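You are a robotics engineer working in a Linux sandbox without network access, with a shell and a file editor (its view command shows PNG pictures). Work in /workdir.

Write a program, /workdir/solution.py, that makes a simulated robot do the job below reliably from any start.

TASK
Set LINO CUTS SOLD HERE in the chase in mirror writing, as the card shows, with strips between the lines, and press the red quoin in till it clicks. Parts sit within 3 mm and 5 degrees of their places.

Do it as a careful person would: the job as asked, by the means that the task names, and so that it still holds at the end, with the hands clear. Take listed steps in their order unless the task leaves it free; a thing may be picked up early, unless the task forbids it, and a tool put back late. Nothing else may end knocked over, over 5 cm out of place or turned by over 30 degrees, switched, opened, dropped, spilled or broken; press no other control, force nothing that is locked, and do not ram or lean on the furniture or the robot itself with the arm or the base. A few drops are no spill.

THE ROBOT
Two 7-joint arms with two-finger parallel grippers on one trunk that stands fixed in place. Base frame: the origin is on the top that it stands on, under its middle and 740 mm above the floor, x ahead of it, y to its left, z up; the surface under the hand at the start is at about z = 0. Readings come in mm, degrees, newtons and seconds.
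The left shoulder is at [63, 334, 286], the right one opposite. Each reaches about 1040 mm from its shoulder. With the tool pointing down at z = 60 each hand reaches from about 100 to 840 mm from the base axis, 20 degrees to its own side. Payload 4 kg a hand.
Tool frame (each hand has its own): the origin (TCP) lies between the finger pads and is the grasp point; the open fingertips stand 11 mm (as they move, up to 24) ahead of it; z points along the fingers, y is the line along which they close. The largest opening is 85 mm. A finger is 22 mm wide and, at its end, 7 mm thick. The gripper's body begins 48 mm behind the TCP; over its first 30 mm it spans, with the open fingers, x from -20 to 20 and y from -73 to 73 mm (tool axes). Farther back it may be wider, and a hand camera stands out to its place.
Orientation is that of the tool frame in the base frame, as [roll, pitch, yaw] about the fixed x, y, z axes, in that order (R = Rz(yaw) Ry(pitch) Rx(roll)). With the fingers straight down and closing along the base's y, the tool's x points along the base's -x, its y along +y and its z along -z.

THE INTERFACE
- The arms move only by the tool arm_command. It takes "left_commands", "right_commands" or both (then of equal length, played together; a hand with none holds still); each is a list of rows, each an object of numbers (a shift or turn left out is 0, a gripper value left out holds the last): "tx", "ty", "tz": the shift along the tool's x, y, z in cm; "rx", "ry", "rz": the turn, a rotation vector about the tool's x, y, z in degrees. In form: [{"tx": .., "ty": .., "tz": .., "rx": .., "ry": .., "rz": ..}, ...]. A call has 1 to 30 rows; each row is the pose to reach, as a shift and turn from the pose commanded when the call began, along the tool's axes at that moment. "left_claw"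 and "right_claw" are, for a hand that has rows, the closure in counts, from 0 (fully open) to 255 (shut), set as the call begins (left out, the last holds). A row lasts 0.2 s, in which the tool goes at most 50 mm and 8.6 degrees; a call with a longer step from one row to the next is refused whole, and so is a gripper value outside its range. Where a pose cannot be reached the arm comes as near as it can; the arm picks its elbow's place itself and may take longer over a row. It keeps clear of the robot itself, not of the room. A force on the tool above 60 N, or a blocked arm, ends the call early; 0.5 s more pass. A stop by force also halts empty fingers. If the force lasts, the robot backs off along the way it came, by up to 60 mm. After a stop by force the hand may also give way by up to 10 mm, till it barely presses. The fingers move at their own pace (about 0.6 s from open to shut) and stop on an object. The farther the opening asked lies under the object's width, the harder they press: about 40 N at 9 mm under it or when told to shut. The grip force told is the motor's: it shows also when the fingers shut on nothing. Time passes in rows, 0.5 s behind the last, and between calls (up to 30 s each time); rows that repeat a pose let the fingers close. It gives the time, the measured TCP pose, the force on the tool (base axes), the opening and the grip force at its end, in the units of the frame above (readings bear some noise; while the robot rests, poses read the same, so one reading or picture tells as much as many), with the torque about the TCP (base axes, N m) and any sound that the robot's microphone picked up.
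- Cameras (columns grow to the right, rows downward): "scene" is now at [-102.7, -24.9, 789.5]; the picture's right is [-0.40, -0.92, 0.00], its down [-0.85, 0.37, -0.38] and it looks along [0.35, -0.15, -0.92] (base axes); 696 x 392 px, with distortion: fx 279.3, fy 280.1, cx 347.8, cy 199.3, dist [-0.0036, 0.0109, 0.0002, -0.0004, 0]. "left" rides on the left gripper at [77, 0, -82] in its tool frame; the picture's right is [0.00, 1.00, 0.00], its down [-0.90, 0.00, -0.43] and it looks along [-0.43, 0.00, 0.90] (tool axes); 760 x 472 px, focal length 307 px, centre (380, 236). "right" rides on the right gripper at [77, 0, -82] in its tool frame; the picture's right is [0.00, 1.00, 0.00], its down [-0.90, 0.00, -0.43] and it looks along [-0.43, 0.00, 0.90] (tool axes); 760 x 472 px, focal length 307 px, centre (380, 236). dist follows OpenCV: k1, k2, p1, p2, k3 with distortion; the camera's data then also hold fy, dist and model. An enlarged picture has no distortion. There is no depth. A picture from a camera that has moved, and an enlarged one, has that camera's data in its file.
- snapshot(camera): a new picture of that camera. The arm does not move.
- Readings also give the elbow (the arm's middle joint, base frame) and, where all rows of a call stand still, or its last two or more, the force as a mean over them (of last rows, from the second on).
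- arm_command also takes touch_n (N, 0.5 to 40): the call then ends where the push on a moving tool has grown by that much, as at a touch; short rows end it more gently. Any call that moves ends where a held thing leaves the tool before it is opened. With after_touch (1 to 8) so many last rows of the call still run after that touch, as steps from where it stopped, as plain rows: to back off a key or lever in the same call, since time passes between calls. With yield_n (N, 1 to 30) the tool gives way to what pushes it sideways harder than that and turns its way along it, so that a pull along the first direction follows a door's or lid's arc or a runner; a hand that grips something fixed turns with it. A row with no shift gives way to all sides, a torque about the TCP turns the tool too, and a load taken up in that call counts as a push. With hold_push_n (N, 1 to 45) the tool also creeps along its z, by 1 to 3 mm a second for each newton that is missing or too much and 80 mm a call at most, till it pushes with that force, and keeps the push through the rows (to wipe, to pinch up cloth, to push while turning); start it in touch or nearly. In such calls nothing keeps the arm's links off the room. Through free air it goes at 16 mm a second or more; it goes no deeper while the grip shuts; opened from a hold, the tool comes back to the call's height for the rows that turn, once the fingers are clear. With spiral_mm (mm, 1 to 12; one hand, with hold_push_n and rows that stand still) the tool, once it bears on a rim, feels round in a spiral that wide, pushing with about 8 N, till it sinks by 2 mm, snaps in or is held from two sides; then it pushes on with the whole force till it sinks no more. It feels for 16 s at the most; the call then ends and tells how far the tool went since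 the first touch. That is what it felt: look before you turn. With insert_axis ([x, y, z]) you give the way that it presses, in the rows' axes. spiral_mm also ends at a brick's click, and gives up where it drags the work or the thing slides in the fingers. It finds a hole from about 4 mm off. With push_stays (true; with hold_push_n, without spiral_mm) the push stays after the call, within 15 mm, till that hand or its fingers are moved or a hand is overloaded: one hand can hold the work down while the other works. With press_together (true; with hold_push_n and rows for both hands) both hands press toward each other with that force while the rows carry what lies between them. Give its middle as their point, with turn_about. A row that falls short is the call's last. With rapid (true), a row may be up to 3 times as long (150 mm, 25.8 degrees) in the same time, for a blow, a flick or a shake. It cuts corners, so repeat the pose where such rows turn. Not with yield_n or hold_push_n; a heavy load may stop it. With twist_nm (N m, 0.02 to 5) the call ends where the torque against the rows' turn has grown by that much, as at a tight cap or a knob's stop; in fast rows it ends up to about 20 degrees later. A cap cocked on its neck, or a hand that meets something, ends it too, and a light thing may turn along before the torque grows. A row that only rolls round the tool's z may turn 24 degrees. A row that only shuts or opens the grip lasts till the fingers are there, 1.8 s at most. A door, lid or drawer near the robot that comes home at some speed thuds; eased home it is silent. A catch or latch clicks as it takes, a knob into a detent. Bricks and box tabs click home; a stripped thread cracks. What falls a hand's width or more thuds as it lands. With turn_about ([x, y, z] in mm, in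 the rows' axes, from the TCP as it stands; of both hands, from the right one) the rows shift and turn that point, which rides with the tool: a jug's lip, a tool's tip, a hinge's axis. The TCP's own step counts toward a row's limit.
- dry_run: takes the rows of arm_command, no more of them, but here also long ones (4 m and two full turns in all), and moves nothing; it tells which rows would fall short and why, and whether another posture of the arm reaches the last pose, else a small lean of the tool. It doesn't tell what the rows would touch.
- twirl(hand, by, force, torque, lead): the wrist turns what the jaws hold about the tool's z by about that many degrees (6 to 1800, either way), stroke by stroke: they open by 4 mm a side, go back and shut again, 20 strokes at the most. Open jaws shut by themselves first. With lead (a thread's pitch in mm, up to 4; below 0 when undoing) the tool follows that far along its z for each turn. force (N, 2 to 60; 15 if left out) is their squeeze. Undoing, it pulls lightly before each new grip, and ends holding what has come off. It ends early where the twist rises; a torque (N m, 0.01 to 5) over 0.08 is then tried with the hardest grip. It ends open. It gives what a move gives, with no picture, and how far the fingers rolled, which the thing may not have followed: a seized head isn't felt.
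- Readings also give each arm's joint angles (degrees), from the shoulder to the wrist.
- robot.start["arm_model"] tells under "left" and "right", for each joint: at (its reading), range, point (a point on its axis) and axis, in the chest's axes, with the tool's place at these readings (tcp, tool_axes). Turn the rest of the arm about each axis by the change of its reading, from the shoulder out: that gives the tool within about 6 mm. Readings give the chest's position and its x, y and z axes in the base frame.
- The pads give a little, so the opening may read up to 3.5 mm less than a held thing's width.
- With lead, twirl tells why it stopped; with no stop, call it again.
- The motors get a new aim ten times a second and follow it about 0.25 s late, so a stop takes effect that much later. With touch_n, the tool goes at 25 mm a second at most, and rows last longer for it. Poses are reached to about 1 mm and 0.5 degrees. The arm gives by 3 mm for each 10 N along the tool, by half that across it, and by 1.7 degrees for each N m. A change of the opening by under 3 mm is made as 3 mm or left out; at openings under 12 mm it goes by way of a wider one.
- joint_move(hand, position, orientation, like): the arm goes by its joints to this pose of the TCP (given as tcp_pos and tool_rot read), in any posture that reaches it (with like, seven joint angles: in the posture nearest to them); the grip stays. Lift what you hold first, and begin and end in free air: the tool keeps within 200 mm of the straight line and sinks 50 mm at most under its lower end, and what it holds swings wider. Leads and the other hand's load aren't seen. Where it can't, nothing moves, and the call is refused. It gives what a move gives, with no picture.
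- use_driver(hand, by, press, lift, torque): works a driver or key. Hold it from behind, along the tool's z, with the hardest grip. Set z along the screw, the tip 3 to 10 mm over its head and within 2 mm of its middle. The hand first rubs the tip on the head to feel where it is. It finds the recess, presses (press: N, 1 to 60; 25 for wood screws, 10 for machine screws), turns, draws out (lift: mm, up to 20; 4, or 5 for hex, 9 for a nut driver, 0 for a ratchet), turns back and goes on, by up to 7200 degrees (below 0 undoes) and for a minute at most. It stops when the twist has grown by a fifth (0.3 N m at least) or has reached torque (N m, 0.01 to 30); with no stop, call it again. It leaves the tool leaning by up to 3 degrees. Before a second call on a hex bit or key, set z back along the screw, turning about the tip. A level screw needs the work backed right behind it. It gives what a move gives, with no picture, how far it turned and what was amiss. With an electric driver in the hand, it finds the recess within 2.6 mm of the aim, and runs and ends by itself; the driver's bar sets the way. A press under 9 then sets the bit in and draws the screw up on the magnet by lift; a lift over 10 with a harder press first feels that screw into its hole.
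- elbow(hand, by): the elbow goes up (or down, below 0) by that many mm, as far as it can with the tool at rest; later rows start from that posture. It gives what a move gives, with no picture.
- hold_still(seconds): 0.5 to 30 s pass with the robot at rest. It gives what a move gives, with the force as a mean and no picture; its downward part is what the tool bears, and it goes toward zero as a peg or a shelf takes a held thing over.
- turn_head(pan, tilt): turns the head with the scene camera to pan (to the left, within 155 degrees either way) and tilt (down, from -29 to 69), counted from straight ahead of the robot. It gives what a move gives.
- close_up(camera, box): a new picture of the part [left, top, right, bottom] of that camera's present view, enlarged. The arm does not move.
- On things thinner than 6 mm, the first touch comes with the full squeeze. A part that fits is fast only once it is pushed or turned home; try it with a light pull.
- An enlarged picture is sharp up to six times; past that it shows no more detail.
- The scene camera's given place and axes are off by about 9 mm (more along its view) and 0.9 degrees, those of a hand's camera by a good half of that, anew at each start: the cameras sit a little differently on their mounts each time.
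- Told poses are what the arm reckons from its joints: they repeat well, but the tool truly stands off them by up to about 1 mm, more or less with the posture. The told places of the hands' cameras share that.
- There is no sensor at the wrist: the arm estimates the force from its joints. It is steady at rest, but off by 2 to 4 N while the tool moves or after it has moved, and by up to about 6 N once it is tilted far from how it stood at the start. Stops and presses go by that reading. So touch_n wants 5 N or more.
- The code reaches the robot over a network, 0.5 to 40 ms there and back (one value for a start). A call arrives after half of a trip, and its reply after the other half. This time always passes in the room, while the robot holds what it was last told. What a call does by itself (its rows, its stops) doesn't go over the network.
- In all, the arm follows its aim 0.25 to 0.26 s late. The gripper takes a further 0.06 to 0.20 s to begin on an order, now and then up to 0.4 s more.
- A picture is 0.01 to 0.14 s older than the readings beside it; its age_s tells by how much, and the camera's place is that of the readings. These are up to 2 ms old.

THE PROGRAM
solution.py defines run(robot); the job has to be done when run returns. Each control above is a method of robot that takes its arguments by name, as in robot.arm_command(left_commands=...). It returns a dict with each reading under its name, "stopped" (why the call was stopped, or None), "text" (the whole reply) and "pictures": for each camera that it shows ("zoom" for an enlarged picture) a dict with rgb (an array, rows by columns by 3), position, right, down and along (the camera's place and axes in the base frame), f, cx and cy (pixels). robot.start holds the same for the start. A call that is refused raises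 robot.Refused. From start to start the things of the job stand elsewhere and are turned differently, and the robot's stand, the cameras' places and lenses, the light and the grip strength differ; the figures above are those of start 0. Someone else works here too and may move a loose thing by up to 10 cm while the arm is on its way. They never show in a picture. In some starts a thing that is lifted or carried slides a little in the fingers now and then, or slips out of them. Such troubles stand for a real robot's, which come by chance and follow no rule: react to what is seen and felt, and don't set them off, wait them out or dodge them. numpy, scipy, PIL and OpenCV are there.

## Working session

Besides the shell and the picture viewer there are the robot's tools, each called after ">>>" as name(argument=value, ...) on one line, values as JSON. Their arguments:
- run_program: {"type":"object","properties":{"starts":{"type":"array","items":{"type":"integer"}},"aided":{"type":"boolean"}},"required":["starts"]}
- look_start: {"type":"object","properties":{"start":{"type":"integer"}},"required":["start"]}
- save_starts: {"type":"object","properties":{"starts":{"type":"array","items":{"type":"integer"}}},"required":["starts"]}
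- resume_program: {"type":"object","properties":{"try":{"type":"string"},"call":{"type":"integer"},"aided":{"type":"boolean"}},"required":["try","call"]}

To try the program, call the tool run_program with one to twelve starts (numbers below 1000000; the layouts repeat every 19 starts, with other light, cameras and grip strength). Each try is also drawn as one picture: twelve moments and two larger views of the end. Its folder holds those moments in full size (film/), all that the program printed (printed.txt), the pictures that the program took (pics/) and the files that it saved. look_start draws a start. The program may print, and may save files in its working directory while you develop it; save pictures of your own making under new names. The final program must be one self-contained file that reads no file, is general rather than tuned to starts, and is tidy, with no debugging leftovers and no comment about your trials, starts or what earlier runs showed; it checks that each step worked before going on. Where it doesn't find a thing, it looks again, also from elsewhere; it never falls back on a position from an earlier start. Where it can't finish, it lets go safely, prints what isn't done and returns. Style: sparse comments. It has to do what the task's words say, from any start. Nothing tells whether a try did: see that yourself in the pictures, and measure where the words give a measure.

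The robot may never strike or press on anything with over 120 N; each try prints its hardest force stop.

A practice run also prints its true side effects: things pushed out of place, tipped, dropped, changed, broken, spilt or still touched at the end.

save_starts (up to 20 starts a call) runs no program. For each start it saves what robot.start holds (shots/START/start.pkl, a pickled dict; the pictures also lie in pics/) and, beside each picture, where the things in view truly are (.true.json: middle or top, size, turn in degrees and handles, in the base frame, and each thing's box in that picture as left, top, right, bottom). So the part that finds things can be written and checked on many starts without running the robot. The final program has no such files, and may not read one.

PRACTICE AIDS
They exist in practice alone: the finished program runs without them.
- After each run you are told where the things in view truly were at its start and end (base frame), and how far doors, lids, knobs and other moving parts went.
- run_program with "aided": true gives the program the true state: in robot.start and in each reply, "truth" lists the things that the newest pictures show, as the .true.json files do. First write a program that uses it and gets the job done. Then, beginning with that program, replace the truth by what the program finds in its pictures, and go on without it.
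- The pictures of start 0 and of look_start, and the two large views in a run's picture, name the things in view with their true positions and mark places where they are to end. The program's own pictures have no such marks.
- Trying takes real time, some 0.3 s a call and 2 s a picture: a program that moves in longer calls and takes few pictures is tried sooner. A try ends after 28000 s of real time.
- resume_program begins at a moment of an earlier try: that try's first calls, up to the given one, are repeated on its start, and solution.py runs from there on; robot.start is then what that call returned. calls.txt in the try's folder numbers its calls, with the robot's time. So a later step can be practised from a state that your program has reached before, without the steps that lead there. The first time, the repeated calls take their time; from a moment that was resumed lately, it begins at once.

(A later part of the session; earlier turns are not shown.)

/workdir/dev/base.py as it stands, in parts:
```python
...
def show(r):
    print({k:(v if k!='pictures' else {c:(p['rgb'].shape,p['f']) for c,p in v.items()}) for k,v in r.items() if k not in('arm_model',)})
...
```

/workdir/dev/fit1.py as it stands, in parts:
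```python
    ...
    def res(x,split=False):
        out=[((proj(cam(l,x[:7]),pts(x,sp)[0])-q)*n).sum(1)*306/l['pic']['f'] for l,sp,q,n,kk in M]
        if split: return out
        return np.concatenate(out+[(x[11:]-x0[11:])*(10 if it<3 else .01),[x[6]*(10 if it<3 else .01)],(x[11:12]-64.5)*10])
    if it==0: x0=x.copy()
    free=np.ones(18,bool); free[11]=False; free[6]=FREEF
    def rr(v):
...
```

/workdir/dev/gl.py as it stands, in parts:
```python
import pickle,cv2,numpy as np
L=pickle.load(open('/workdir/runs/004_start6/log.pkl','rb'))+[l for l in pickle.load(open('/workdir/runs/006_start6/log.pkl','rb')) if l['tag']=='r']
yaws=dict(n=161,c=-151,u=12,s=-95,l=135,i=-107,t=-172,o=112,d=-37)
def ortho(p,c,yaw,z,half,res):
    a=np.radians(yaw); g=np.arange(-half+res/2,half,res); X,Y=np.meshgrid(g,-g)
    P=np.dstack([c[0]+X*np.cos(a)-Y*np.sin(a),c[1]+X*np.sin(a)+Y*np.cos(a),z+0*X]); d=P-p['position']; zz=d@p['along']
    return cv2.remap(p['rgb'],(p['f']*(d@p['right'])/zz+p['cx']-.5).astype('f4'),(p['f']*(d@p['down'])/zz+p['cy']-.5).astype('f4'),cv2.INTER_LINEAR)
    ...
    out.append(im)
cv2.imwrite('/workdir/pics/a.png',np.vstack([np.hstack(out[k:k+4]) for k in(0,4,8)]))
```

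```bash
mkdir -p /workdir/dev/src; cd /workdir/dev/src; cat > a_model.py <<'EOF'
"""Sets LINO CUTS SOLD HERE in the chase, strips between the lines, and presses the quoin in.

Lengths are in mm and angles in degrees; poses are 4x4 matrices. A part's frame lies in the
middle of its underside, with y toward the top of its letter. The chase's y points to its handle.
"""
from functools import lru_cache
from itertools import product

import cv2
import numpy as np
from scipy.ndimage import gaussian_filter1d, maximum_filter
from scipy.optimize import least_squares
from scipy.spatial.transform import Rotation

LINES = ("LINO", "CUTS", "SOLD", "HERE")
WIDTH = dict(C=25, D=26, E=23, H=28, I=16, L=24, N=32, O=28, R=26, S=22, T=25, U=28)
BODY, FACE, STROKE = 20.0, 23.0, 4.4
SIZE = {letter: (width, 30, BODY) for letter, width in WIDTH.items()}
SIZE.update(strip=(100, 16, 12), quoin=(100, 22, 12))
KNOB = (40, 12, 32)
SYMMETRIC = ("H", "I", "N", "O", "S", "strip", "quoin")
OUTER, INNER, RIM, BED = (64.5, 109.8), (50.8, 96.1), 18.0, 6.0
MARK, HANDLE = -74.3, 142.0
BOARDS, LEAN = dict(sheet=(416, 298), card=(200, 328)), 30.0
DOWN = np.diag([-1.0, 1.0, -1.0, 1.0])


class Trouble(Exception):
    """A step did not work."""


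# ---------------------------------------------------------------- geometry

def frame(x=0.0, y=0.0, z=0.0, yaw=0.0, pitch=0.0, roll=0.0):
    pose = np.eye(4)
    pose[:3, :3] = Rotation.from_euler("xyz", [roll, pitch, yaw], degrees=True).as_matrix()
    pose[:3, 3] = x, y, z
    return pose


def twist(vector):
    pose = frame(*vector[:3])
    pose[:3, :3] = Rotation.from_rotvec(vector[3:], degrees=True).as_matrix()
    return pose


def untwist(pose):
    return np.r_[pose[:3, 3], Rotation.from_matrix(pose[:3, :3]).as_rotvec(degrees=True)]


def relative(base, pose):
    return np.linalg.inv(base) @ pose


def apply(pose, points):
    return np.asarray(points, float) @ pose[:3, :3].T + pose[:3, 3]


def yaw_of(pose):
    return np.degrees(np.arctan2(pose[1, 0], pose[0, 0]))


def apart(a, b):
    return np.linalg.norm(a[:2, 3] - b[:2, 3])


def wrap(angle):
    return (angle + 180) % 360 - 180


def unit(vectors):
    return vectors / np.maximum(np.linalg.norm(vectors, axis=-1, keepdims=True), 1e-9)


def ramp(value, low, high):
    return np.clip((value - low) / (high - low), 0, 1)


def box_distance(points, low, high):
    outside = np.maximum(np.asarray(low) - points, points - np.asarray(high))
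    return np.linalg.norm(np.maximum(outside, 0), axis=-1) + np.minimum(outside.max(-1), 0)


def fingertip(gap):
    """How far the fingertips stand ahead of the TCP at this opening."""
    return np.sqrt(57.15 ** 2 - (gap / 2 - 4.9) ** 2) - 32.4


# ---------------------------------------------------------------- shapes of the parts

def arc(x, y, rx, ry, start, end):
    angles = np.radians(np.linspace(start, end, 13))
    return list(zip(x + rx * np.cos(angles), y + ry * np.sin(angles)))


def strokes(letter):
    """Middle lines of a letter as it is seen on its block, that is mirrored."""
    a, h, top = WIDTH[letter] / 2 - 4.7, 10.3, 12.5
    side = a + STROKE / 2
    stem, left = [(a, -top), (a, top)], [(-a, -top), (-a, top)]
    hook = [(-6.75, 6.7)] + arc(0, 5.15, a, 5.15, 135, -90)
    bow = [(-8.4, 5.6)] + arc(0, 2.5, a, a, 130, 0)
    return {
        "C": [bow + [(x, -y) for x, y in bow[::-1]]],
        "D": [stem, [(a, h)] + arc(0, 2, a, a, 90, 180) + arc(0, -2, a, a, 180, 270) + [(a, -h)]],
        "E": [stem, [(a, h), (-side, h)], [(a, 0), (-6.3, 0)], [(a, -h), (-side, -h)]],
        "H": [stem, left, [(-a, 0), (a, 0)]],
        "I": [[(0, -top), (0, top)]],
        "L": [stem, [(a, -h), (-side, -h)]],
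        "N": [stem, left, [(-a, -10.5), (a, 10.5)]],
        "O": [arc(0, 1, a, a, 0, 180) + arc(0, -1, a, a, 180, 360) + [(a, 1)]],
        "R": [stem, [(a, h)] + arc(-2.3, 4.7, 5.6, 5.6, 90, 270) + [(a, -0.9)], [(0, -0.9), (-8.8, -11.3)]],
        "S": [hook + [(-x, -y) for x, y in hook[-2::-1]]],
        "T": [[(-side, h), (side, h)], [(0, h), (0, -top)]],
        "U": [[(-a, top)] + arc(0, -1, a, a, 180, 360) + [(a, top)]],
    }[letter]


@lru_cache(None)
def glyph(letter):
    """The letter as a picture of 0.1 mm a pixel; rows run along y and the middle is at 200."""
    picture = np.zeros((401, 401), np.uint8)
    y, x = (np.mgrid[:401, :401] - 200) / 10
    for line in strokes(letter):
        line = np.array(line)
        for start, end in zip(line, line[1:]):
            u, v = unit(end - start)
            along = (x - start[0]) * u + (y - start[1]) * v
            across = (x - start[0]) * v - (y - start[1]) * u
            picture[(along >= 0) & (along <= np.linalg.norm(end - start)) & (abs(across) <= STROKE / 2)] = 1
        for joint in line[1:-1]:
            picture[np.hypot(x - joint[0], y - joint[1]) <= STROKE / 2] = 1
    return picture.astype(np.float32)


def sample(picture, pixels):
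    maps = np.asarray(pixels, np.float32).reshape(-1, pixels.shape[-2], 2)
    values = cv2.remap(picture, maps, None, cv2.INTER_LINEAR, borderMode=cv2.BORDER_REPLICATE)
    return values.reshape(pixels.shape[:-1] + picture.shape[2:])


# Mixes of red, green and blue that rise across an edge, going outward.
INTO_WOOD, OFF_WOOD, OFF_RED = (1, -0.2, -0.8), (-1, 0.8, 0.2), (-1, 1.2, 0)
INTO_GREEN, LIGHTER, DARKER = (-0.5, 1, -0.5), (0.33, 0.33, 0.33), (-0.33, -0.33, -0.33)


def edge(points, normals, near, far, mix):
    """Rows of x, y, the normal, the edge's height on a side facing the camera or away, and the mix."""
    return np.c_[points, normals, np.tile([near, far, *mix], (len(points), 1))]


def rectangle(half_x, half_y, step):
    points, normals = [], []
    for sign in (-1, 1):
        for x in np.linspace(1.5 - half_x, half_x - 1.5, max(8, int(2 * half_x / step))):
            points.append((x, sign * half_y)), normals.append((0, sign))
        for y in np.linspace(1.5 - half_y, half_y - 1.5, max(8, int(2 * half_y / step))):
            points.append((sign * half_x, y)), normals.append((sign, 0))
    return np.array(points), np.array(normals, float)


@lru_cache(None)
def letter_edges(letter):
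    soft = cv2.GaussianBlur(glyph(letter), (0, 0), 3)
    contours = cv2.findContours((soft > 0.5).astype(np.uint8), cv2.RETR_LIST, cv2.CHAIN_APPROX_NONE)[0]
    pixels = np.vstack([contour[::8, 0] for contour in contours])
    column, row = pixels.T
    slope = np.stack([part[row, column] for part in np.gradient(soft)[::-1]], axis=1)
    steep = np.linalg.norm(slope, axis=1)
    points = (pixels - unit(slope) * ((soft[row, column] - 0.5) / steep)[:, None] - 200) / 10
    return edge(points, -unit(slope), BODY, FACE, INTO_WOOD)[steep > 0.93 * np.median(steep)]


@lru_cache(None)
def part_edges(kind):
    x, y, z = SIZE[kind]
    if kind in WIDTH:
        return np.vstack([letter_edges(kind), edge(*rectangle(x / 2, y / 2, 1.5), 0, z, OFF_WOOD)])
    points, normals = rectangle(x / 2, y / 2, 1.5)
    keep = (abs(points[:, 0]) > 30) | (kind == "strip")
    return edge(points[keep], normals[keep], 0, z, OFF_RED)


def chase_edges(filled_to=INNER[1]):
    points, normals = rectangle(*OUTER, 2.5)
    free = (normals[:, 1] < 1) | (abs(points[:, 0]) > 40)
    outer = edge(points[free], normals[free], 0, RIM, INTO_GREEN)
    points, normals = rectangle(*INNER, 2.5)
    free = (points[:, 1] > MARK) & ((points[:, 1] < filled_to - 25) | (filled_to >= INNER[1]))
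    return np.vstack([outer, edge(points[free], normals[free], np.nan, RIM, LIGHTER)])


def on_board(across, up):
    across, up = np.broadcast_arrays(across, up)
    return np.stack([across, up * np.sin(np.radians(LEAN)), 3 + up * np.cos(np.radians(LEAN))], axis=-1)
EOF
cat > b_vision.py <<'EOF'


# ---------------------------------------------------------------- vision

def white_balance(rgb):
    """Gains that bring the green table to a standard colour; None if too little of it shows."""
    pixels = cv2.blur(rgb, (3, 3))[::3, ::3].reshape(-1, 3).astype(np.float32)
    red, green, blue = pixels.T
    table = (green > 1.05 * red) & (green > 1.06 * blue) & (green > 30)
    if table.mean() < 0.08:
        return None
    return (np.array([135, 160, 128]) / np.median(pixels[table], axis=0)).astype(np.float32)


def colours(rgb):
    """Soft masks of the colours that matter."""
    red, green, blue = np.moveaxis(rgb + 4, -1, 0)
    a, b = np.log(red / green), np.log(blue / green)
    table = np.minimum(ramp(-a, 0.05, 0.11), ramp(-b, 0.06, 0.14))
    warm = ramp(a - b, 0.25, 0.45)
    grey = (1 - table) * (1 - warm)
    reddish, crimson = ramp(a, 0.3, 0.38), ramp(a + b, 0.35, 0.55)
    return dict(table=table, wood=warm * (1 - reddish), strip=reddish * (1 - crimson), quoin=crimson,
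                grey=grey, dark=grey * ramp(-green, -175, -145), paper=grey * ramp(green, 140, 175), bright=red / 255)


class View:
    """A picture with its camera, corrected by `fix` in the camera's own axes."""

    def __init__(self, picture, fix, gains):
        self.rgb = picture["rgb"].astype(np.float32) * gains
        self.told = frame(*picture["position"])
        self.told[:3, :3] = np.column_stack([picture[axis] for axis in ("right", "down", "along")])
        self.pose = self.told @ twist(fix)
        self.focal = np.array([picture["f"], picture.get("fy", picture["f"])])
        self.centre = np.array([picture["cx"], picture["cy"]]) - 0.5
        self.radial = picture.get("dist", (0, 0))[:2]
        self.clear = np.zeros(self.rgb.shape[:2], np.float32)
        self.clear[2:-2, 2:-2] = 1

    def project(self, points, pose=None):
        pose = self.pose if pose is None else pose
        local = (points - pose[:3, 3]) @ pose[:3, :3]
        flat = local[..., :2] / np.maximum(local[..., 2:], 1)
        squared = np.minimum((flat ** 2).sum(-1, keepdims=True), 3)
        flat = flat * (1 + self.radial[0] * squared + self.radial[1] * squared ** 2)
        return np.clip(flat * self.focal + self.centre, -9000, 9000)

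    def mask_fingers(self, tool, gap):
        tip = fingertip(gap)
        profile = [(11, 0, tip), (11, 8, tip), (11, 16, tip - 12), (14, 0, tip - 38), (14, 24, tip - 36)]
        links = [(20, 12 - gap / 2, -55), (20, 75 - gap / 2, -55), (16, 0, tip - 40), (16, 28, tip - 36)]
        for side, shape in product((-1, 1), (profile, links)):
            corners = [(s * x, side * (gap / 2 + y), z) for x, y, z in shape for s in (-1, 1)]
            hull = cv2.convexHull(self.project(apply(tool, corners)).astype(np.int32))
            cv2.fillConvexPoly(self.clear, hull, 0)

    def shows(self, points):
        return sample(self.clear, self.project(np.atleast_2d(points))) > 0.99

    def grain(self, point):
        """Millimetres to a pixel at this point."""
        return max((point - self.pose[:3, 3]) @ self.pose[:3, 2], 1) / self.focal[0]

    def from_above(self, centre, cells, step):
        """Colour masks of the level plane through `centre`; rows run along y, columns along x."""
        ticks = [np.arange(-n, n + 1) * step for n in np.broadcast_to(cells, 2)]
        x, y = np.meshgrid(*ticks)
        points = np.dstack([x, y, 0 * x]) + centre
        pixels = self.project(points)
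        soft = cv2.GaussianBlur(self.rgb, (0, 0), float(np.clip(0.35 * step / self.grain(centre), 0.5, 4)))
        seen = sample(self.clear, pixels)
        masks = {name: mask * seen for name, mask in colours(sample(soft, pixels)).items()}
        return dict(masks, seen=seen, points=points)

    def edge_points(self, edges, pose, reach):
        """Looks for the model's edges within `reach`: model points, their pixels, normals, share found."""
        normals = np.c_[edges[:, 2:4], np.zeros(len(edges))]
        eye = relative(pose, self.pose)[:2, 3]
        facing = ((eye - edges[:, :2]) * edges[:, 2:4]).sum(1) > 0
        model = np.c_[edges[:, :2], np.where(facing, edges[:, 4], edges[:, 5])]
        usable = np.isfinite(model[:, 2])
        model, normals, mix = model[usable], normals[usable], edges[usable, 6:]
        pixels = self.project(apply(pose, model))
        tangent = unit(self.project(apply(pose, model + np.cross(normals, [0, 0, 1]))) - pixels)
        across = tangent[:, ::-1] * [1, -1]
        scale = ((self.project(apply(pose, model + normals)) - pixels) * across).sum(1)
        across, span = across * np.sign(scale)[:, None], np.maximum(abs(scale) * reach, 1.5)
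        steps = np.arange(-2 * int(span.max(initial=0).clip(0, 60)) - 10, 0) / 2
        steps = np.r_[steps, 0, -steps[::-1]]
        line = pixels[:, None] + steps[:, None] * across[:, None]
        within = abs(steps) <= span[:, None]
        visible = ((sample(self.clear, line) > 0.99) | ~within).all(1)
        profile = sum(sample(self.rgb, line + k * tangent[:, None]) for k in (-1.5, -0.5, 0.5, 1.5)) / 4
        slope = gaussian_filter1d(np.einsum("nsc,nc->ns", profile, mix), 2.2, axis=1, order=1)
        best, rows = np.where(within, slope, -np.inf).argmax(1), np.arange(len(model))
        before, peak, after = (slope[rows, np.clip(best + k, 0, len(steps) - 1)] for k in (-1, 0, 1))
        found = visible & (peak >= before) & (peak >= after) & (peak > 0.7)
        offset = steps[best] + 0.25 * (before - after) / np.minimum(before - 2 * peak + after, -1e-6)
        return model[found], (pixels + offset[:, None] * across)[found], across[found], visible

    def fit(self, edges, pose, reaches, freedom=(50, 50, 0, 0, 0, 30)):
        """Moves the pose so that the edges lie on the picture's; gives it and the share that agree."""
        freedom, change = np.array(freedom, float), np.zeros(6)
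        grain = self.grain(pose[:3, 3])
        noise = max(0.35, 0.08 / grain)
        for reach in reaches:
            model, pixels, across, visible = self.edge_points(edges, pose @ twist(change), reach)
            if len(model) < 15:
                return pose, 0.0

            def misfit(vector):
                return ((self.project(apply(pose @ twist(vector), model)) - pixels) * across).sum(1)

            for spread in np.maximum(np.array([1, 0.5, 0.25, 0.1]) * reach / grain, 2 * noise):
                errors = misfit(change)
                jacobian = np.column_stack([(misfit(change + 0.01 * axis) - errors) / 0.01 for axis in np.eye(6)])
                weights = 0.1 / noise ** 2 / (1 + (errors / spread) ** 2) ** 2
                stiffness = 1 / np.maximum(freedom, 1e-5) ** 2
                normal = jacobian.T @ (weights[:, None] * jacobian) + np.diag(stiffness)
                change = change - np.linalg.solve(normal, jacobian.T @ (weights * errors) + stiffness * change)
        agree = (abs(misfit(change)) < max(0.9, 0.45 / grain)).sum()
        return pose @ twist(change), agree / max(visible.sum(), 0.4 * len(visible))


def stencil(kind, x, y):
    """What the colour masks should show over a thing: (mask's name, values, where they count)."""
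    def within(half_x, half_y):
        return np.minimum(ramp(half_x - abs(x), -1, 1), ramp(half_y - abs(y), -1, 1))

    if kind == "chase":
        around, whole = within(OUTER[0] + 20, OUTER[1] + 20), within(*OUTER)
        return [("table", 1 - whole, around), ("dark", whole, around - within(*INNER)),
                ("quoin", within(*INNER) * (y < MARK), whole)]
    half_x, half_y = SIZE[kind][0] / 2, SIZE[kind][1] / 2
    if kind in WIDTH:
        ink = sample(cv2.GaussianBlur(glyph(kind), (0, 0), 8), np.dstack([x, y]) * 10 + 200)
        return [("bright", 1 - ink, within(half_x - 0.5, half_y - 0.5)), ("grey", ink, np.hypot(x, y) < 20)]
    knob = within(KNOB[0] / 2 + 8, 30) * (kind == "quoin")
    return [(kind, within(half_x + 2, half_y + 2), within(half_x + 14, half_y + 14) * (1 - knob))]


@lru_cache(None)
def templates(kinds, cells, step):
    x, y = np.meshgrid(*[np.arange(-cells, cells + 1) * step] * 2)
    labels = [(kind, yaw) for kind in kinds for yaw in range(0, 180 if kind in SYMMETRIC else 360, 5)]
    layers = {}
    for kind, yaw in labels:
        c, s = np.cos(np.radians(yaw)), np.sin(np.radians(yaw))
        for name, values, weight in stencil(kind, c * x + s * y, c * y - s * x):
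            weight = weight.ravel() / weight.sum()
            values = values.ravel() - values.ravel() @ weight
            layers.setdefault(name, []).append((weight * values / np.sqrt(weight @ values ** 2), weight))
    return labels, {name: np.array(pairs, np.float32).transpose(1, 2, 0).copy() for name, pairs in layers.items()}


def match(view, kinds, centre, half, slack, step):
    """The kind and pose that correlate best with the picture near `centre`, and how well."""
    cells, shifts = round(half / step), round(slack / step)
    labels, layers = templates(kinds, cells, step)
    masks, score = view.from_above(centre, cells + shifts, step), 0
    for name, (values, weight) in layers.items():
        windows = np.lib.stride_tricks.sliding_window_view(masks[name], (2 * cells + 1,) * 2)
        windows = windows.reshape((2 * shifts + 1) ** 2, -1).astype(np.float32)
        variance = windows ** 2 @ weight - (windows @ weight) ** 2
        score = score + windows @ values / np.sqrt(variance + 2e-3) / len(layers)
    place, best = np.unravel_index(score.argmax(), score.shape)
    row, column = divmod(place, 2 * shifts + 1)
    kind, yaw = labels[best]
    return kind, frame(centre[0] + (column - shifts) * step, centre[1] + (row - shifts) * step, 0, yaw), score.max()


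def spots(view, window):
    """Places amid the table's green that have the colour of a block, a strip or the quoin."""
    low, high = window
    masks = view.from_above(np.r_[(low + high) / 2, 12], np.ceil((high - low) / 6).astype(int), 3.0)
    table = cv2.blur(masks["table"], (31, 31)) / np.maximum(cv2.blur(masks["seen"], (31, 31)), 0.2)
    found = []
    for name, least, spacing in (("wood", 0.2, 11), ("strip", 0.25, 21), ("quoin", 0.25, 21)):
        density = cv2.GaussianBlur(masks[name], (0, 0), 3)
        peaks = (density == maximum_filter(density, spacing)) & (density > least) & (table > 0.25)
        found += [(name, point) for point in masks["points"][peaks]]
    return found


class Part:
    def __init__(self, kind, pose, grain=0.0):
        self.kind, self.pose, self.grain = kind, pose, grain


def identify(view, name, point):
    """The part that lies at a spot, or None."""
    if name == "wood":
        kind, pose, score = match(view, tuple(WIDTH), np.r_[point[:2], 21.5], 21, 13.5, 1.5)
        reaches = (2.5, 1.5, 1)
    else:
        kind, pose, score = match(view, (name,), np.r_[point[:2], 7], 66, 48, 3.0)
        reaches = (7, 4, 2, 1.2)
    if score < 0.55:
        return None
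    pose, share = view.fit(part_edges(kind), pose, reaches)
    x, y, z = SIZE[kind]
    whole = view.shows(apply(pose, [(i * x / 2, j * y / 3, z) for i, j in product((-1, 1), repeat=2)]))
    if share < 0.55 or whole.sum() < 3:
        return None
    return Part(kind, pose, view.grain(pose[:3, 3]))


def find_chase(view, near=None, filled_to=INNER[1]):
    """The chase's pose, sought near a place or else at every red spot; None if it does not show."""
    if near is None:
        masks = view.from_above(np.array([450.0, 0, 6]), (130, 170), 5.0)
        density = cv2.GaussianBlur(masks["quoin"], (0, 0), 3) * cv2.blur(masks["dark"], (15, 15))
        places = masks["points"][(density == maximum_filter(density, 25)) & (density > 0.04)]
    else:
        places = [near[:3, 3]]
    matches = [match(view, ("chase",), np.r_[place[:2], 12], 150, 126, 6.0) for place in places]
    _, pose, score = max(matches, key=lambda found: found[2], default=(None, None, 0))
    if score < 0.5:
        return None
    pose, share = view.fit(chase_edges(filled_to), pose, (9, 5, 3, 1.5))
    return pose if share > 0.45 else None


def find_boards(view):
    """Poses of the two leaning boards, from the edge where paper meets table."""
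    masks = colours(cv2.GaussianBlur(view.rgb, (0, 0), 0.8))
    above = view.from_above(np.array([500.0, 0, 3]), (160, 200), 5.0)
    foot = (cv2.blur(above["paper"], (5, 5)) > 0.25) & (cv2.blur(above["table"], (5, 5)) > 0.25)
    places = above["points"][::2, ::2][foot[::2, ::2]] * [1, 1, 0]
    boards = {}
    for name, (width, height) in BOARDS.items():
        across, up = np.linspace(9 - width / 2, width / 2 - 9, 14), np.linspace(10, 0.6 * height, 7)
        sides = np.array([[-1], [1]])
        tests = [("paper", 1, on_board(across, 6)), ("table", 1, on_board(across, 0) - [0, 12, 3]),
                 ("paper", 1, on_board(sides * (width / 2 - 7), up)),
                 ("paper", -1, on_board(sides * (width / 2 + 9), up)),
                 ("quoin", 1 if name == "card" else -1, on_board(np.linspace(-45, 45, 6), 40))]

        def score(origins, yaw):
            turn = frame(yaw=yaw)
            return sum(sign * sample(masks[colour], view.project(origins[:, None] + apply(turn, points.reshape(-1, 3)))
                                     ).mean(1) for colour, sign, points in tests)

        origins, yaws, best = places, np.arange(0, 360, 4), 0
        for _ in range(2 if len(places) else 0):
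            scores = np.array([score(origins, yaw) for yaw in yaws])
            i, j = np.unravel_index(scores.argmax(), scores.shape)
            pose, best = frame(*origins[j], yaws[i]), scores.max()
            origins = origins[j] + [(x, y, 0) for x, y in product(range(-14, 15, 2), repeat=2)]
            yaws = yaws[i] + np.arange(-5, 5.1, 0.5)
        if best > (2.6 if name == "card" else 2.0):
            boards[name] = pose
    return boards


def calibrate(views, chase, chase_free):
    """The camera's correction and the chase's pose that fit the chase's edges in all the views."""
    edges = chase_edges()
    unknown, spread = np.zeros(9), np.r_[[4] * 3, [0.7] * 3, [50 if chase_free else 1e-3] * 3]

    def chase_at(values):
        return chase @ frame(values[6], values[7], 0, values[8])

    poses = [view.fit(edges, chase, (20, 12, 6, 3, 1.5), (50, 50, 5, 1, 1, 30))[0] for view in views]
    for reach in (2, 2, 1.2):
        found = [view.edge_points(edges, pose, reach)[:3] for view, pose in zip(views, poses)]

        def misfit(values):
            errors = [((view.project(apply(chase_at(values), model), view.told @ twist(values[:6])) - pixels)
                       * across).sum(1) * view.grain(chase[:3, 3]) for view, (model, pixels, across) in zip(views, found)]
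            return np.concatenate(errors)

        def cost(values):
            errors = misfit(values)
            return np.r_[errors / np.sqrt(1 + abs(errors) / 0.3), values / spread]

        unknown = least_squares(cost, unknown, x_scale=spread).x
        for view in views:
            view.pose = view.told @ twist(unknown[:6])
        poses = [view.fit(edges, chase_at(unknown), (3, 1.5))[0] for view in views]
    return unknown[:6], chase_at(unknown), np.percentile(abs(misfit(unknown)), 75)
EOF
cd /workdir; cat > dev/lib.py <<'EOF'
import glob,pickle,json,time,sys
for _f in sorted(glob.glob('/workdir/dev/src/*.py')): exec(compile(open(_f).read(),_f,'exec'))
np.set_printoptions(suppress=True,precision=2,linewidth=200)
def truth(s):
    th={}
    for c in ['scene','left','right']:
        for x in json.load(open(f'/workdir/shots/{s}/pics/000_{c}.true.json'))['things']: th[(x['name'],tuple(x['centre']))]=x
    return [(x['name'].split()[1].upper() if 'letter' in x['name'] else x['name'].split()[1],frame(*x['centre'][:2],0,x['yaw'])) for x in th.values()]
def start(s): return pickle.load(open(f'/workdir/shots/{s}/start.pkl','rb'))
def draw(im,view,pts,col=(0,0,255),s=1):
    for u,v in (view.project(pts)+.5)*s-.5: cv2.circle(im,(int(round(u*16)),int(round(v*16))),12,col,-1,cv2.LINE_AA,4)
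def montage(ims,cols,name='a.png'):
    H=max(i.shape[0] for i in ims);W=max(i.shape[1] for i in ims)
    ims=[np.pad(i,((0,H-i.shape[0]),(0,W-i.shape[1]),(0,0))) for i in ims]
    while len(ims)%cols: ims.append(ims[0]*0)
    cv2.imwrite('/workdir/pics/'+name,np.vstack([np.hstack(ims[k:k+cols]) for k in range(0,len(ims),cols)]))
def loadpic(path):
    p=json.load(open(path.replace('.png','.json'))); p['rgb']=cv2.imread(path)[:,:,::-1].copy(); return p
EOF
cat > dev/t1.py <<'EOF'
exec(open('/workdir/dev/lib.py').read())
ims=[]
for s in range(19):
    d=start(s); T=truth(s); t=time.time()
    p=d['pictures']['scene']; v=View(p,np.zeros(6),white_balance(p['rgb']))
    ch=find_chase(v); tc=[x for k,x in T if k=='chase'][0]@frame(yaw=0)
    B=find_boards(v)
    im=p['rgb'][:,:,::-1].copy()
    for n,b in B.items():
        w,h=BOARDS[n]; cv2.polylines(im,[v.project(apply(b,on_board(np.array([-1,1,1,-1])*w/2,np.array([0,0,h,h])))).round().astype(int)],True,(255,0,0),1)
    sp=spots(v,(np.array([-200,-850]),np.array([1100,850])))
    for n,q in sp: cv2.circle(im,tuple(v.project(q).round().astype(int)),3,dict(wood=(255,255,255),strip=(255,255,0),quoin=(255,0,255))[n],-1)
    ims.append(im[:300,100:630])
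    line=f'{s} chase {None if ch is None else (ch[:2,3]-apply(tc,[0,-16.3,0])[:2],round(wrap(yaw_of(ch)-yaw_of(tc)),1))} {list(B)} {time.time()-t:.1f}s'
    for h in('left','right'):
        p=d['pictures'][h]; g=white_balance(p['rgb'])
        if g is None: continue
        v=View(p,np.zeros(6),g); v.mask_fingers(frame(*d[h+'_tcp_pos'],*d[h+'_tool_rot'][::-1]),85)
        for n,q in spots(v,(np.array([-200,-850]),np.array([1100,850]))):
            P=identify(v,n,q)
            if P is None: line+=' -'+n[0]; continue
            k,x=min(T,key=lambda t:apart(t[1],P.pose))
            if apart(x,P.pose)>15: line+=' ('+P.kind+')'; continue
            e=wrap(yaw_of(P.pose)-yaw_of(x)); e=wrap(2*e)/2 if k in SYMMETRIC else e
            line+=' '+P.kind[0]+('' if k==P.kind and abs(e)<3 else f'!!{k},{e:.0f}')
    print(line)
montage(ims[:10],3);montage(ims[10:],3,'b.png')
EOF
python3 dev/t1.py
```

```text
0 chase (array([18.38, 13.02]), np.float64(0.2)) ['sheet', 'card'] 0.9s -w -w D -w -w O (E) (E) U S (R) (T) s s s (quoin) (quoin) -w -w -w -w O T -s -s s (quoin) (quoin)
1 chase (array([7.5 , 5.74]), np.float64(0.7)) ['sheet', 'card'] 0.7s -w D (E) L I (H) N U s s s (quoin) D (E) L I -s s -q -q (quoin)
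2 chase (array([-7.67,  8.92]), np.float64(-1.0)) ['sheet'] 0.5s -w (E) (R) T N -w -w U D -w C L -s s s -q (E) -w (R) -w -w N U D C L -s s s -q
3 chase (array([-14.99,   2.26]), np.float64(0.6)) ['sheet', 'card'] 0.5s O E s -s -w O (quoin) (quoin)
4 chase (array([  8.54, -10.1 ]), np.float64(-1.9)) ['sheet', 'card'] 0.7s -w T (R) (E) -s O O -w T s (quoin) (quoin)
5 chase (array([ 20.41, -16.65]), np.float64(0.0)) ['sheet', 'card'] 0.5s -w U R S!!S,3 N -w -s s s E L O O -w s (quoin) (quoin)
6 chase (array([20.51, -3.34]), np.float64(-0.8)) ['sheet', 'card'] 0.7s -w -w L (E) (H) U -w -s s -s (quoin) (quoin) O -w L (E) (H) -s -s -s -q -q
7 chase (array([ 5.5 , 29.99]), np.float64(-0.3)) ['sheet', 'card'] 0.6s -w -w I T (E) -w -w C s s (quoin)
8 chase (array([ -1.36, -13.38]), np.float64(-2.0)) ['sheet', 'card'] 0.6s I D O L H U (E) (R) (S) -s s s s D O L -q -q
9 chase (array([  0.38, -11.03]), np.float64(-0.2)) ['sheet'] 0.4s -w -w L L (N) S!!S,4 (E) -w O -w -w U -w -s -s s (quoin) (quoin) (E) L L T D -w O -w -w -s -s -q -q
10 chase (array([-3.27,  3.55]), np.float64(-0.5)) ['sheet', 'card'] 0.7s I L -w -s -s s -q -w -w D I L -s -q
11 chase (array([  0.64, -28.58]), np.float64(-0.8)) ['sheet'] 0.6s (E) L N -w S -w -q -w -w -w -w -w I (E) O L -w -s -s -s s -q
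12 chase (array([ 2.28, -6.32]), np.float64(-0.9)) ['sheet', 'card'] 0.5s -w N (R) S O -w D L -w -w -w (H) -w -w (E) s s s -s -q -q N (R) S!!S,3 O!!O,-86 -w -w D (H) I (E) -s s
13 chase (array([-0.81, 12.97]), np.float64(-0.4)) ['sheet', 'card'] 0.5s -w -w (E) T -w -w -w I -w -w -s s (quoin) (quoin) L -w O D -w S T -w -w (R) S s -s (quoin) (quoin)
14 chase (array([-7.44, -5.77]), np.float64(-0.5)) ['sheet'] 0.6s T (E) S N U s s s (quoin) (quoin) T -w -q
15 chase (array([11.76, 12.27]), np.float64(0.4)) ['sheet', 'card'] 0.8s -w T -w L H -s -q O -w (E) (R) T D L -w s s -s -q
16 chase (array([ 1.16, -5.7 ]), np.float64(1.3)) ['sheet', 'card'] 0.7s -w (E) U (R) S s s s s -q O D (E) -w s s -q
17 chase (array([18.53, -3.06]), np.float64(-1.4)) [] 0.5s -w S (H) L O -w -w -w -w (E) s s -s (quoin) -w S!!S,4 (H) -w O!!O,3 (I) -w (T) -w (R) (L) -w -w s -s -q
18 chase (array([ 5.86, -0.37]), np.float64(-0.2)) ['sheet', 'card'] 0.5s O L D (H) I L O (E) T (E) s -s -s -q -w -w -w -w -w O L D (H) I L -w (E) T -s -s s (quoin) -q
```

View /workdir/pics/b.png

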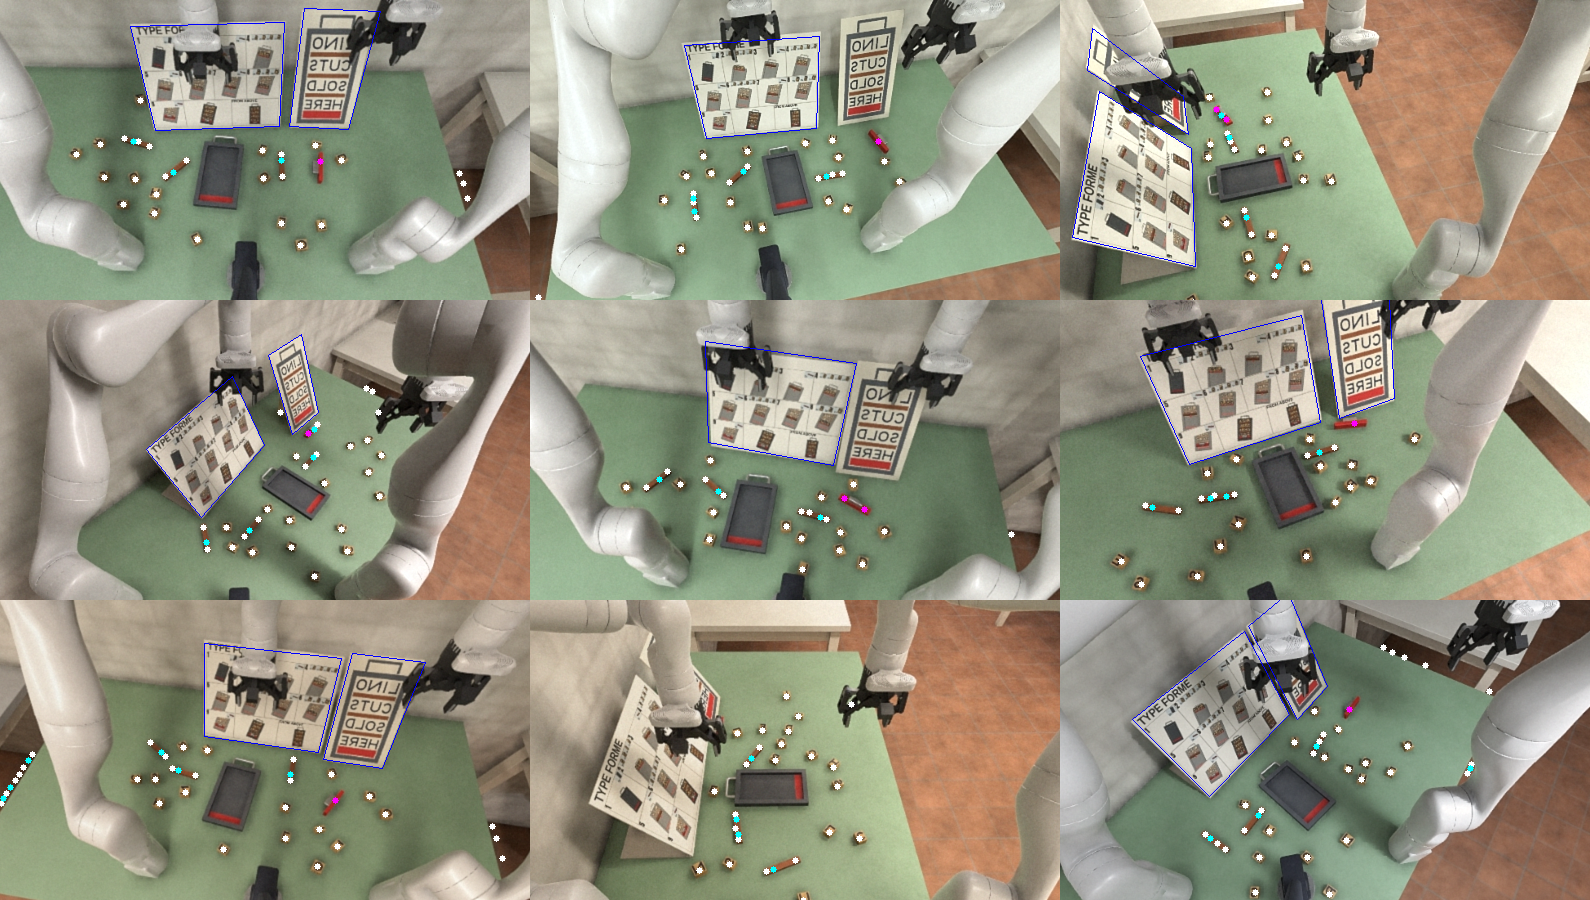

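```bash
cd /workdir; sed -i 's/paper=grey \* ramp(green, 140, 175)/paper=grey * ramp(green, 105, 145)/' dev/src/b_vision.py; cat > dev/t2.py <<'EOF'
exec(open('/workdir/dev/lib.py').read())
L=pickle.load(open('/workdir/runs/004_start6/log.pkl','rb'))+[l for l in pickle.load(open('/workdir/runs/006_start6/log.pkl','rb')) if l['tag']=='r']
def mk(l,fix=np.zeros(6)):
    v=View(l['pic'],fix,G[l['hand']]); v.mask_fingers(frame(*l['pos'],*l['rot'][::-1]),l['gap']); return v
G={'left':white_balance(L[4]['pic']['rgb']),'right':white_balance(L[34]['pic']['rgb'])}
V=[mk(l) for l in L if l['tag']=='chase']; t=time.time()
ch=find_chase(V[0]); fix,ch,e=calibrate(V,ch,True); print(fix,untwist(ch),e,time.time()-t)
for l in L:
    if l['tag'] in('chase','chasez'):
        v=mk(l,fix); p,sh=v.fit(chase_edges(),ch,(3,1.5),(50,50,3,0,0,30)); print(untwist(relative(ch,p))[[0,1,2,5]],round(sh,2),end=' ')
print()
ims=[]
for l in L:
    if len(l['tag'])==1 or l['tag'] in('strip','quoin'):
        v=mk(l,fix if l['hand']=='left' else np.zeros(6)); c=v.pose[:3,3]+v.pose[:3,2]*(20-v.pose[2,3])/v.pose[2,2]
        Ps=[identify(v,n,q) for n,q in spots(v,(c[:2]-80,c[:2]+80))]; Ps=[P for P in Ps if P and P.kind.lower()==l['tag']]
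        if not Ps: print('none',l['tag']); continue
        P=Ps[0]; E=part_edges(P.kind); p,sh=v.fit(E,P.pose,(1,1),(3,3,3,0,0,3))
        m,px,ac,vis=v.edge_points(E,p,1); r=((v.project(apply(p,m))-px)*ac).sum(1)*v.grain(p[:3,3])
        print(P.kind,untwist(p)[[0,1,2,5]],round(sh,2),np.percentile(r,[2,25,50,75,98]))
        if P.kind=='quoin':
            im=l['pic']['rgb'][:,:,::-1].copy(); draw(im,v,apply(p,m),(0,255,0))
            for z in (12,KNOB[2]): draw(im,v,apply(p,np.c_[rectangle(20,6,2)[0],np.full(56,z)]),(255,0,0))
            ims.append(im[60:400,120:620])
montage(ims,2)
EOF
python3 dev/t2.py
```

```text
[-0.53 -1.26 -2.16 -0.7   0.17 -0.37] [310.06 123.21  -0.     0.    -0.   -80.48] 0.2244711143252722 0.9889099597930908
[-0.04  0.29 -0.02 -0.03] 1.0 [-0.03 -0.06  0.32 -0.04] 1.0 [ 0.    0.04 -0.06  0.01] 1.0 [0.06 0.   0.27 0.02] 1.0 [ 0.   -0.18 -0.12  0.06] 0.7 [-0.12 -0.11  0.2   0.02] 0.72 [ 0.4   0.   -0.19 -0.04] 0.95 [ 0.12  0.09  0.18 -0.02] 1.0 [-0.01  0.03  0.04  0.05] 1.0 [ 0.02 -0.02  0.08  0.05] 1.0 [-0.09  0.22 -0.32 -0.02] 0.99 [-0.06  0.01 -0.12 -0.03] 1.0 [ 0.02 -0.53  0.13 -0.01] 1.0 [-0.06 -0.03  0.23 -0.01] 1.0 
N [380.84 481.27   2.24 161.35] 1.0 [-0.07 -0.04  0.06  0.12  0.15]
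C [ 276.58  374.18    2.92 -151.62] 0.97 [-0.23 -0.01  0.01  0.13  0.46]
U [424.17 364.74   2.91  12.09] 0.93 [-0.42 -0.02  0.04  0.15  0.66]
S [196.69 299.     2.83  84.59] 1.0 [-0.07 -0.03  0.01  0.08  0.18]
strip [372.23 379.22   1.82  98.9 ] 1.0 [-0.11 -0.09 -0.08 -0.06  0.08]
L [ 200.33 -295.84    0.86  134.87] 1.0 [-0.07 -0.03  0.07  0.11  0.22]
I [146.72 -92.41   0.89  73.33] 1.0 [-0.06 -0.02  0.05  0.07  0.13]
T [ 134.86  -15.76    0.68 -171.48] 1.0 [-0.07 -0.02  0.03  0.08  0.12]
O [ 298.2  -208.      1.29  112.63] 0.93 [-0.36 -0.05  0.04  0.12  0.56]
D [ 270.56 -136.33    0.5   -36.52] 1.0 [-0.08 -0.02  0.07  0.09  0.23]
E [376.2  -86.51   0.44 -92.59] 1.0 [-0.13 -0.03  0.06  0.14  0.36]
H [381.71  -8.76  -0.16 128.41] 1.0 [-0.12 -0.03  0.03  0.12  0.37]
quoin [ 360.45 -208.72   -0.23   70.64] 1.0 [-0.09 -0.06 -0.03  0.01  0.05]
quoin [ 361.65 -209.07   -0.22   70.67] 1.0 [-0.05 -0.02 -0.    0.02  0.04]
quoin [ 362.05 -208.17   -0.38   70.81] 0.68 [-0.04 -0.01 -0.    0.01  0.07]
none quoin
R [224.5  456.95  -1.18 104.18] 0.96 [-0.38 -0.03  0.04  0.25  0.46]
```

View /workdir/pics/a.png

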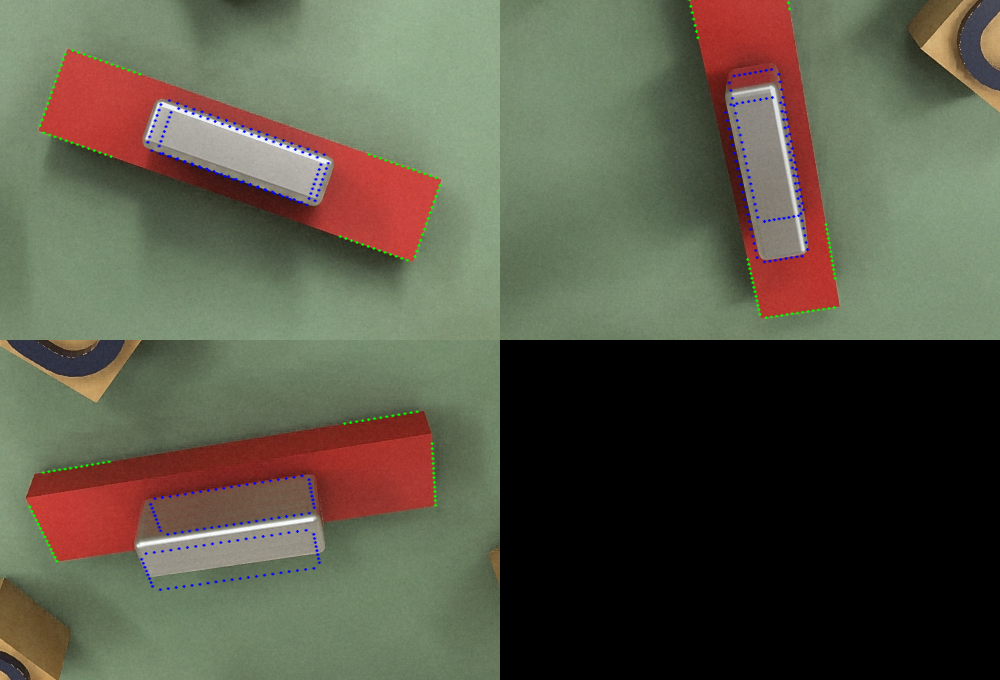

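```bash
cd /workdir; for fx in "free[10]=False" "free[17]=False" "pass"; do sed -e "s/free\[11\]=False/$fx/" -e 's/(x\[11:12\]-64.5)\*10/[0]/' dev/fit1.py > dev/fit2.py; python3 dev/fit2.py | head -6 | tail -1; done;  python3 dev/fit2.py f| head -6 | tail -1
cat > dev/t3.py <<'EOF'
exec(open('/workdir/dev/lib.py').read())
L=pickle.load(open('/workdir/runs/004_start6/log.pkl','rb'))
g=white_balance(L[34]['pic']['rgb'])
V=[View(l['pic'],np.zeros(6),g) for l in L if l['tag']=='quoin']
# hand-picked knob top corners, per view
for h in (10,11,12,13,14,15):
  for w in (21,22,23):
    SIZE['quoin']=(100,w,h); part_edges.cache_clear(); out=[]
    for v in V:
        E=part_edges('quoin'); p,sh=v.fit(E,frame(361,-208.7,0,70.7),(5,3,2,1.5,1.5),(50,50,5,0,0,30))
        m,px,ac,vis=v.edge_points(E,p,2); r=((v.project(apply(p,m))-px)*ac).sum(1)*v.grain(p[:3,3]); out+=[p[2,3],np.abs(r).mean()]
    if w==22: print(h,w,np.array(out))
EOF
python3 dev/t3.py
```

```text
[ -0.26  -2.17  -1.76  -0.85   0.12  -0.66   0.   309.96 123.26   9.76  18.    64.33 109.58  50.76  96.02   4.28 -74.22  -0.08] 0.13689824428416006
[ -0.26  -1.42  -2.31  -0.71   0.12  -0.66   0.   309.95 123.26   9.76  18.8   64.29 109.49  50.72  95.93   5.   -74.16   0.  ] 0.12838218331833112
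[ -0.26  -1.47  -2.33  -0.72   0.12  -0.65   0.   309.94 123.26   9.76  18.8   64.28 109.49  50.73  95.94   4.97 -74.17  -0.34] 0.12696543615407396
[ -0.38   0.68  -3.21  -0.31   0.15  -0.66  -2.04 310.08 123.29   9.76  20.12  65.53 111.77  51.7   97.69   6.91 -75.39   1.29] 0.16240156483336501
10 22 [1.77 0.04 1.88 0.02 1.66 0.03 1.02 0.06]
11 22 [ 0.77  0.04  0.81  0.02  0.54  0.15 -0.31  0.12]
12 22 [-0.23  0.04 -0.24  0.02 -0.39  0.32 -1.3   0.24]
13 22 [-1.23  0.04 -1.28  0.02 -1.38  0.42 -2.37  0.37]
14 22 [-2.23  0.04 -2.32  0.02 -2.37  0.06 -3.45  0.5 ]
15 22 [-3.23  0.04 -3.35  0.02 -3.37  0.05 -4.54  0.06]
```

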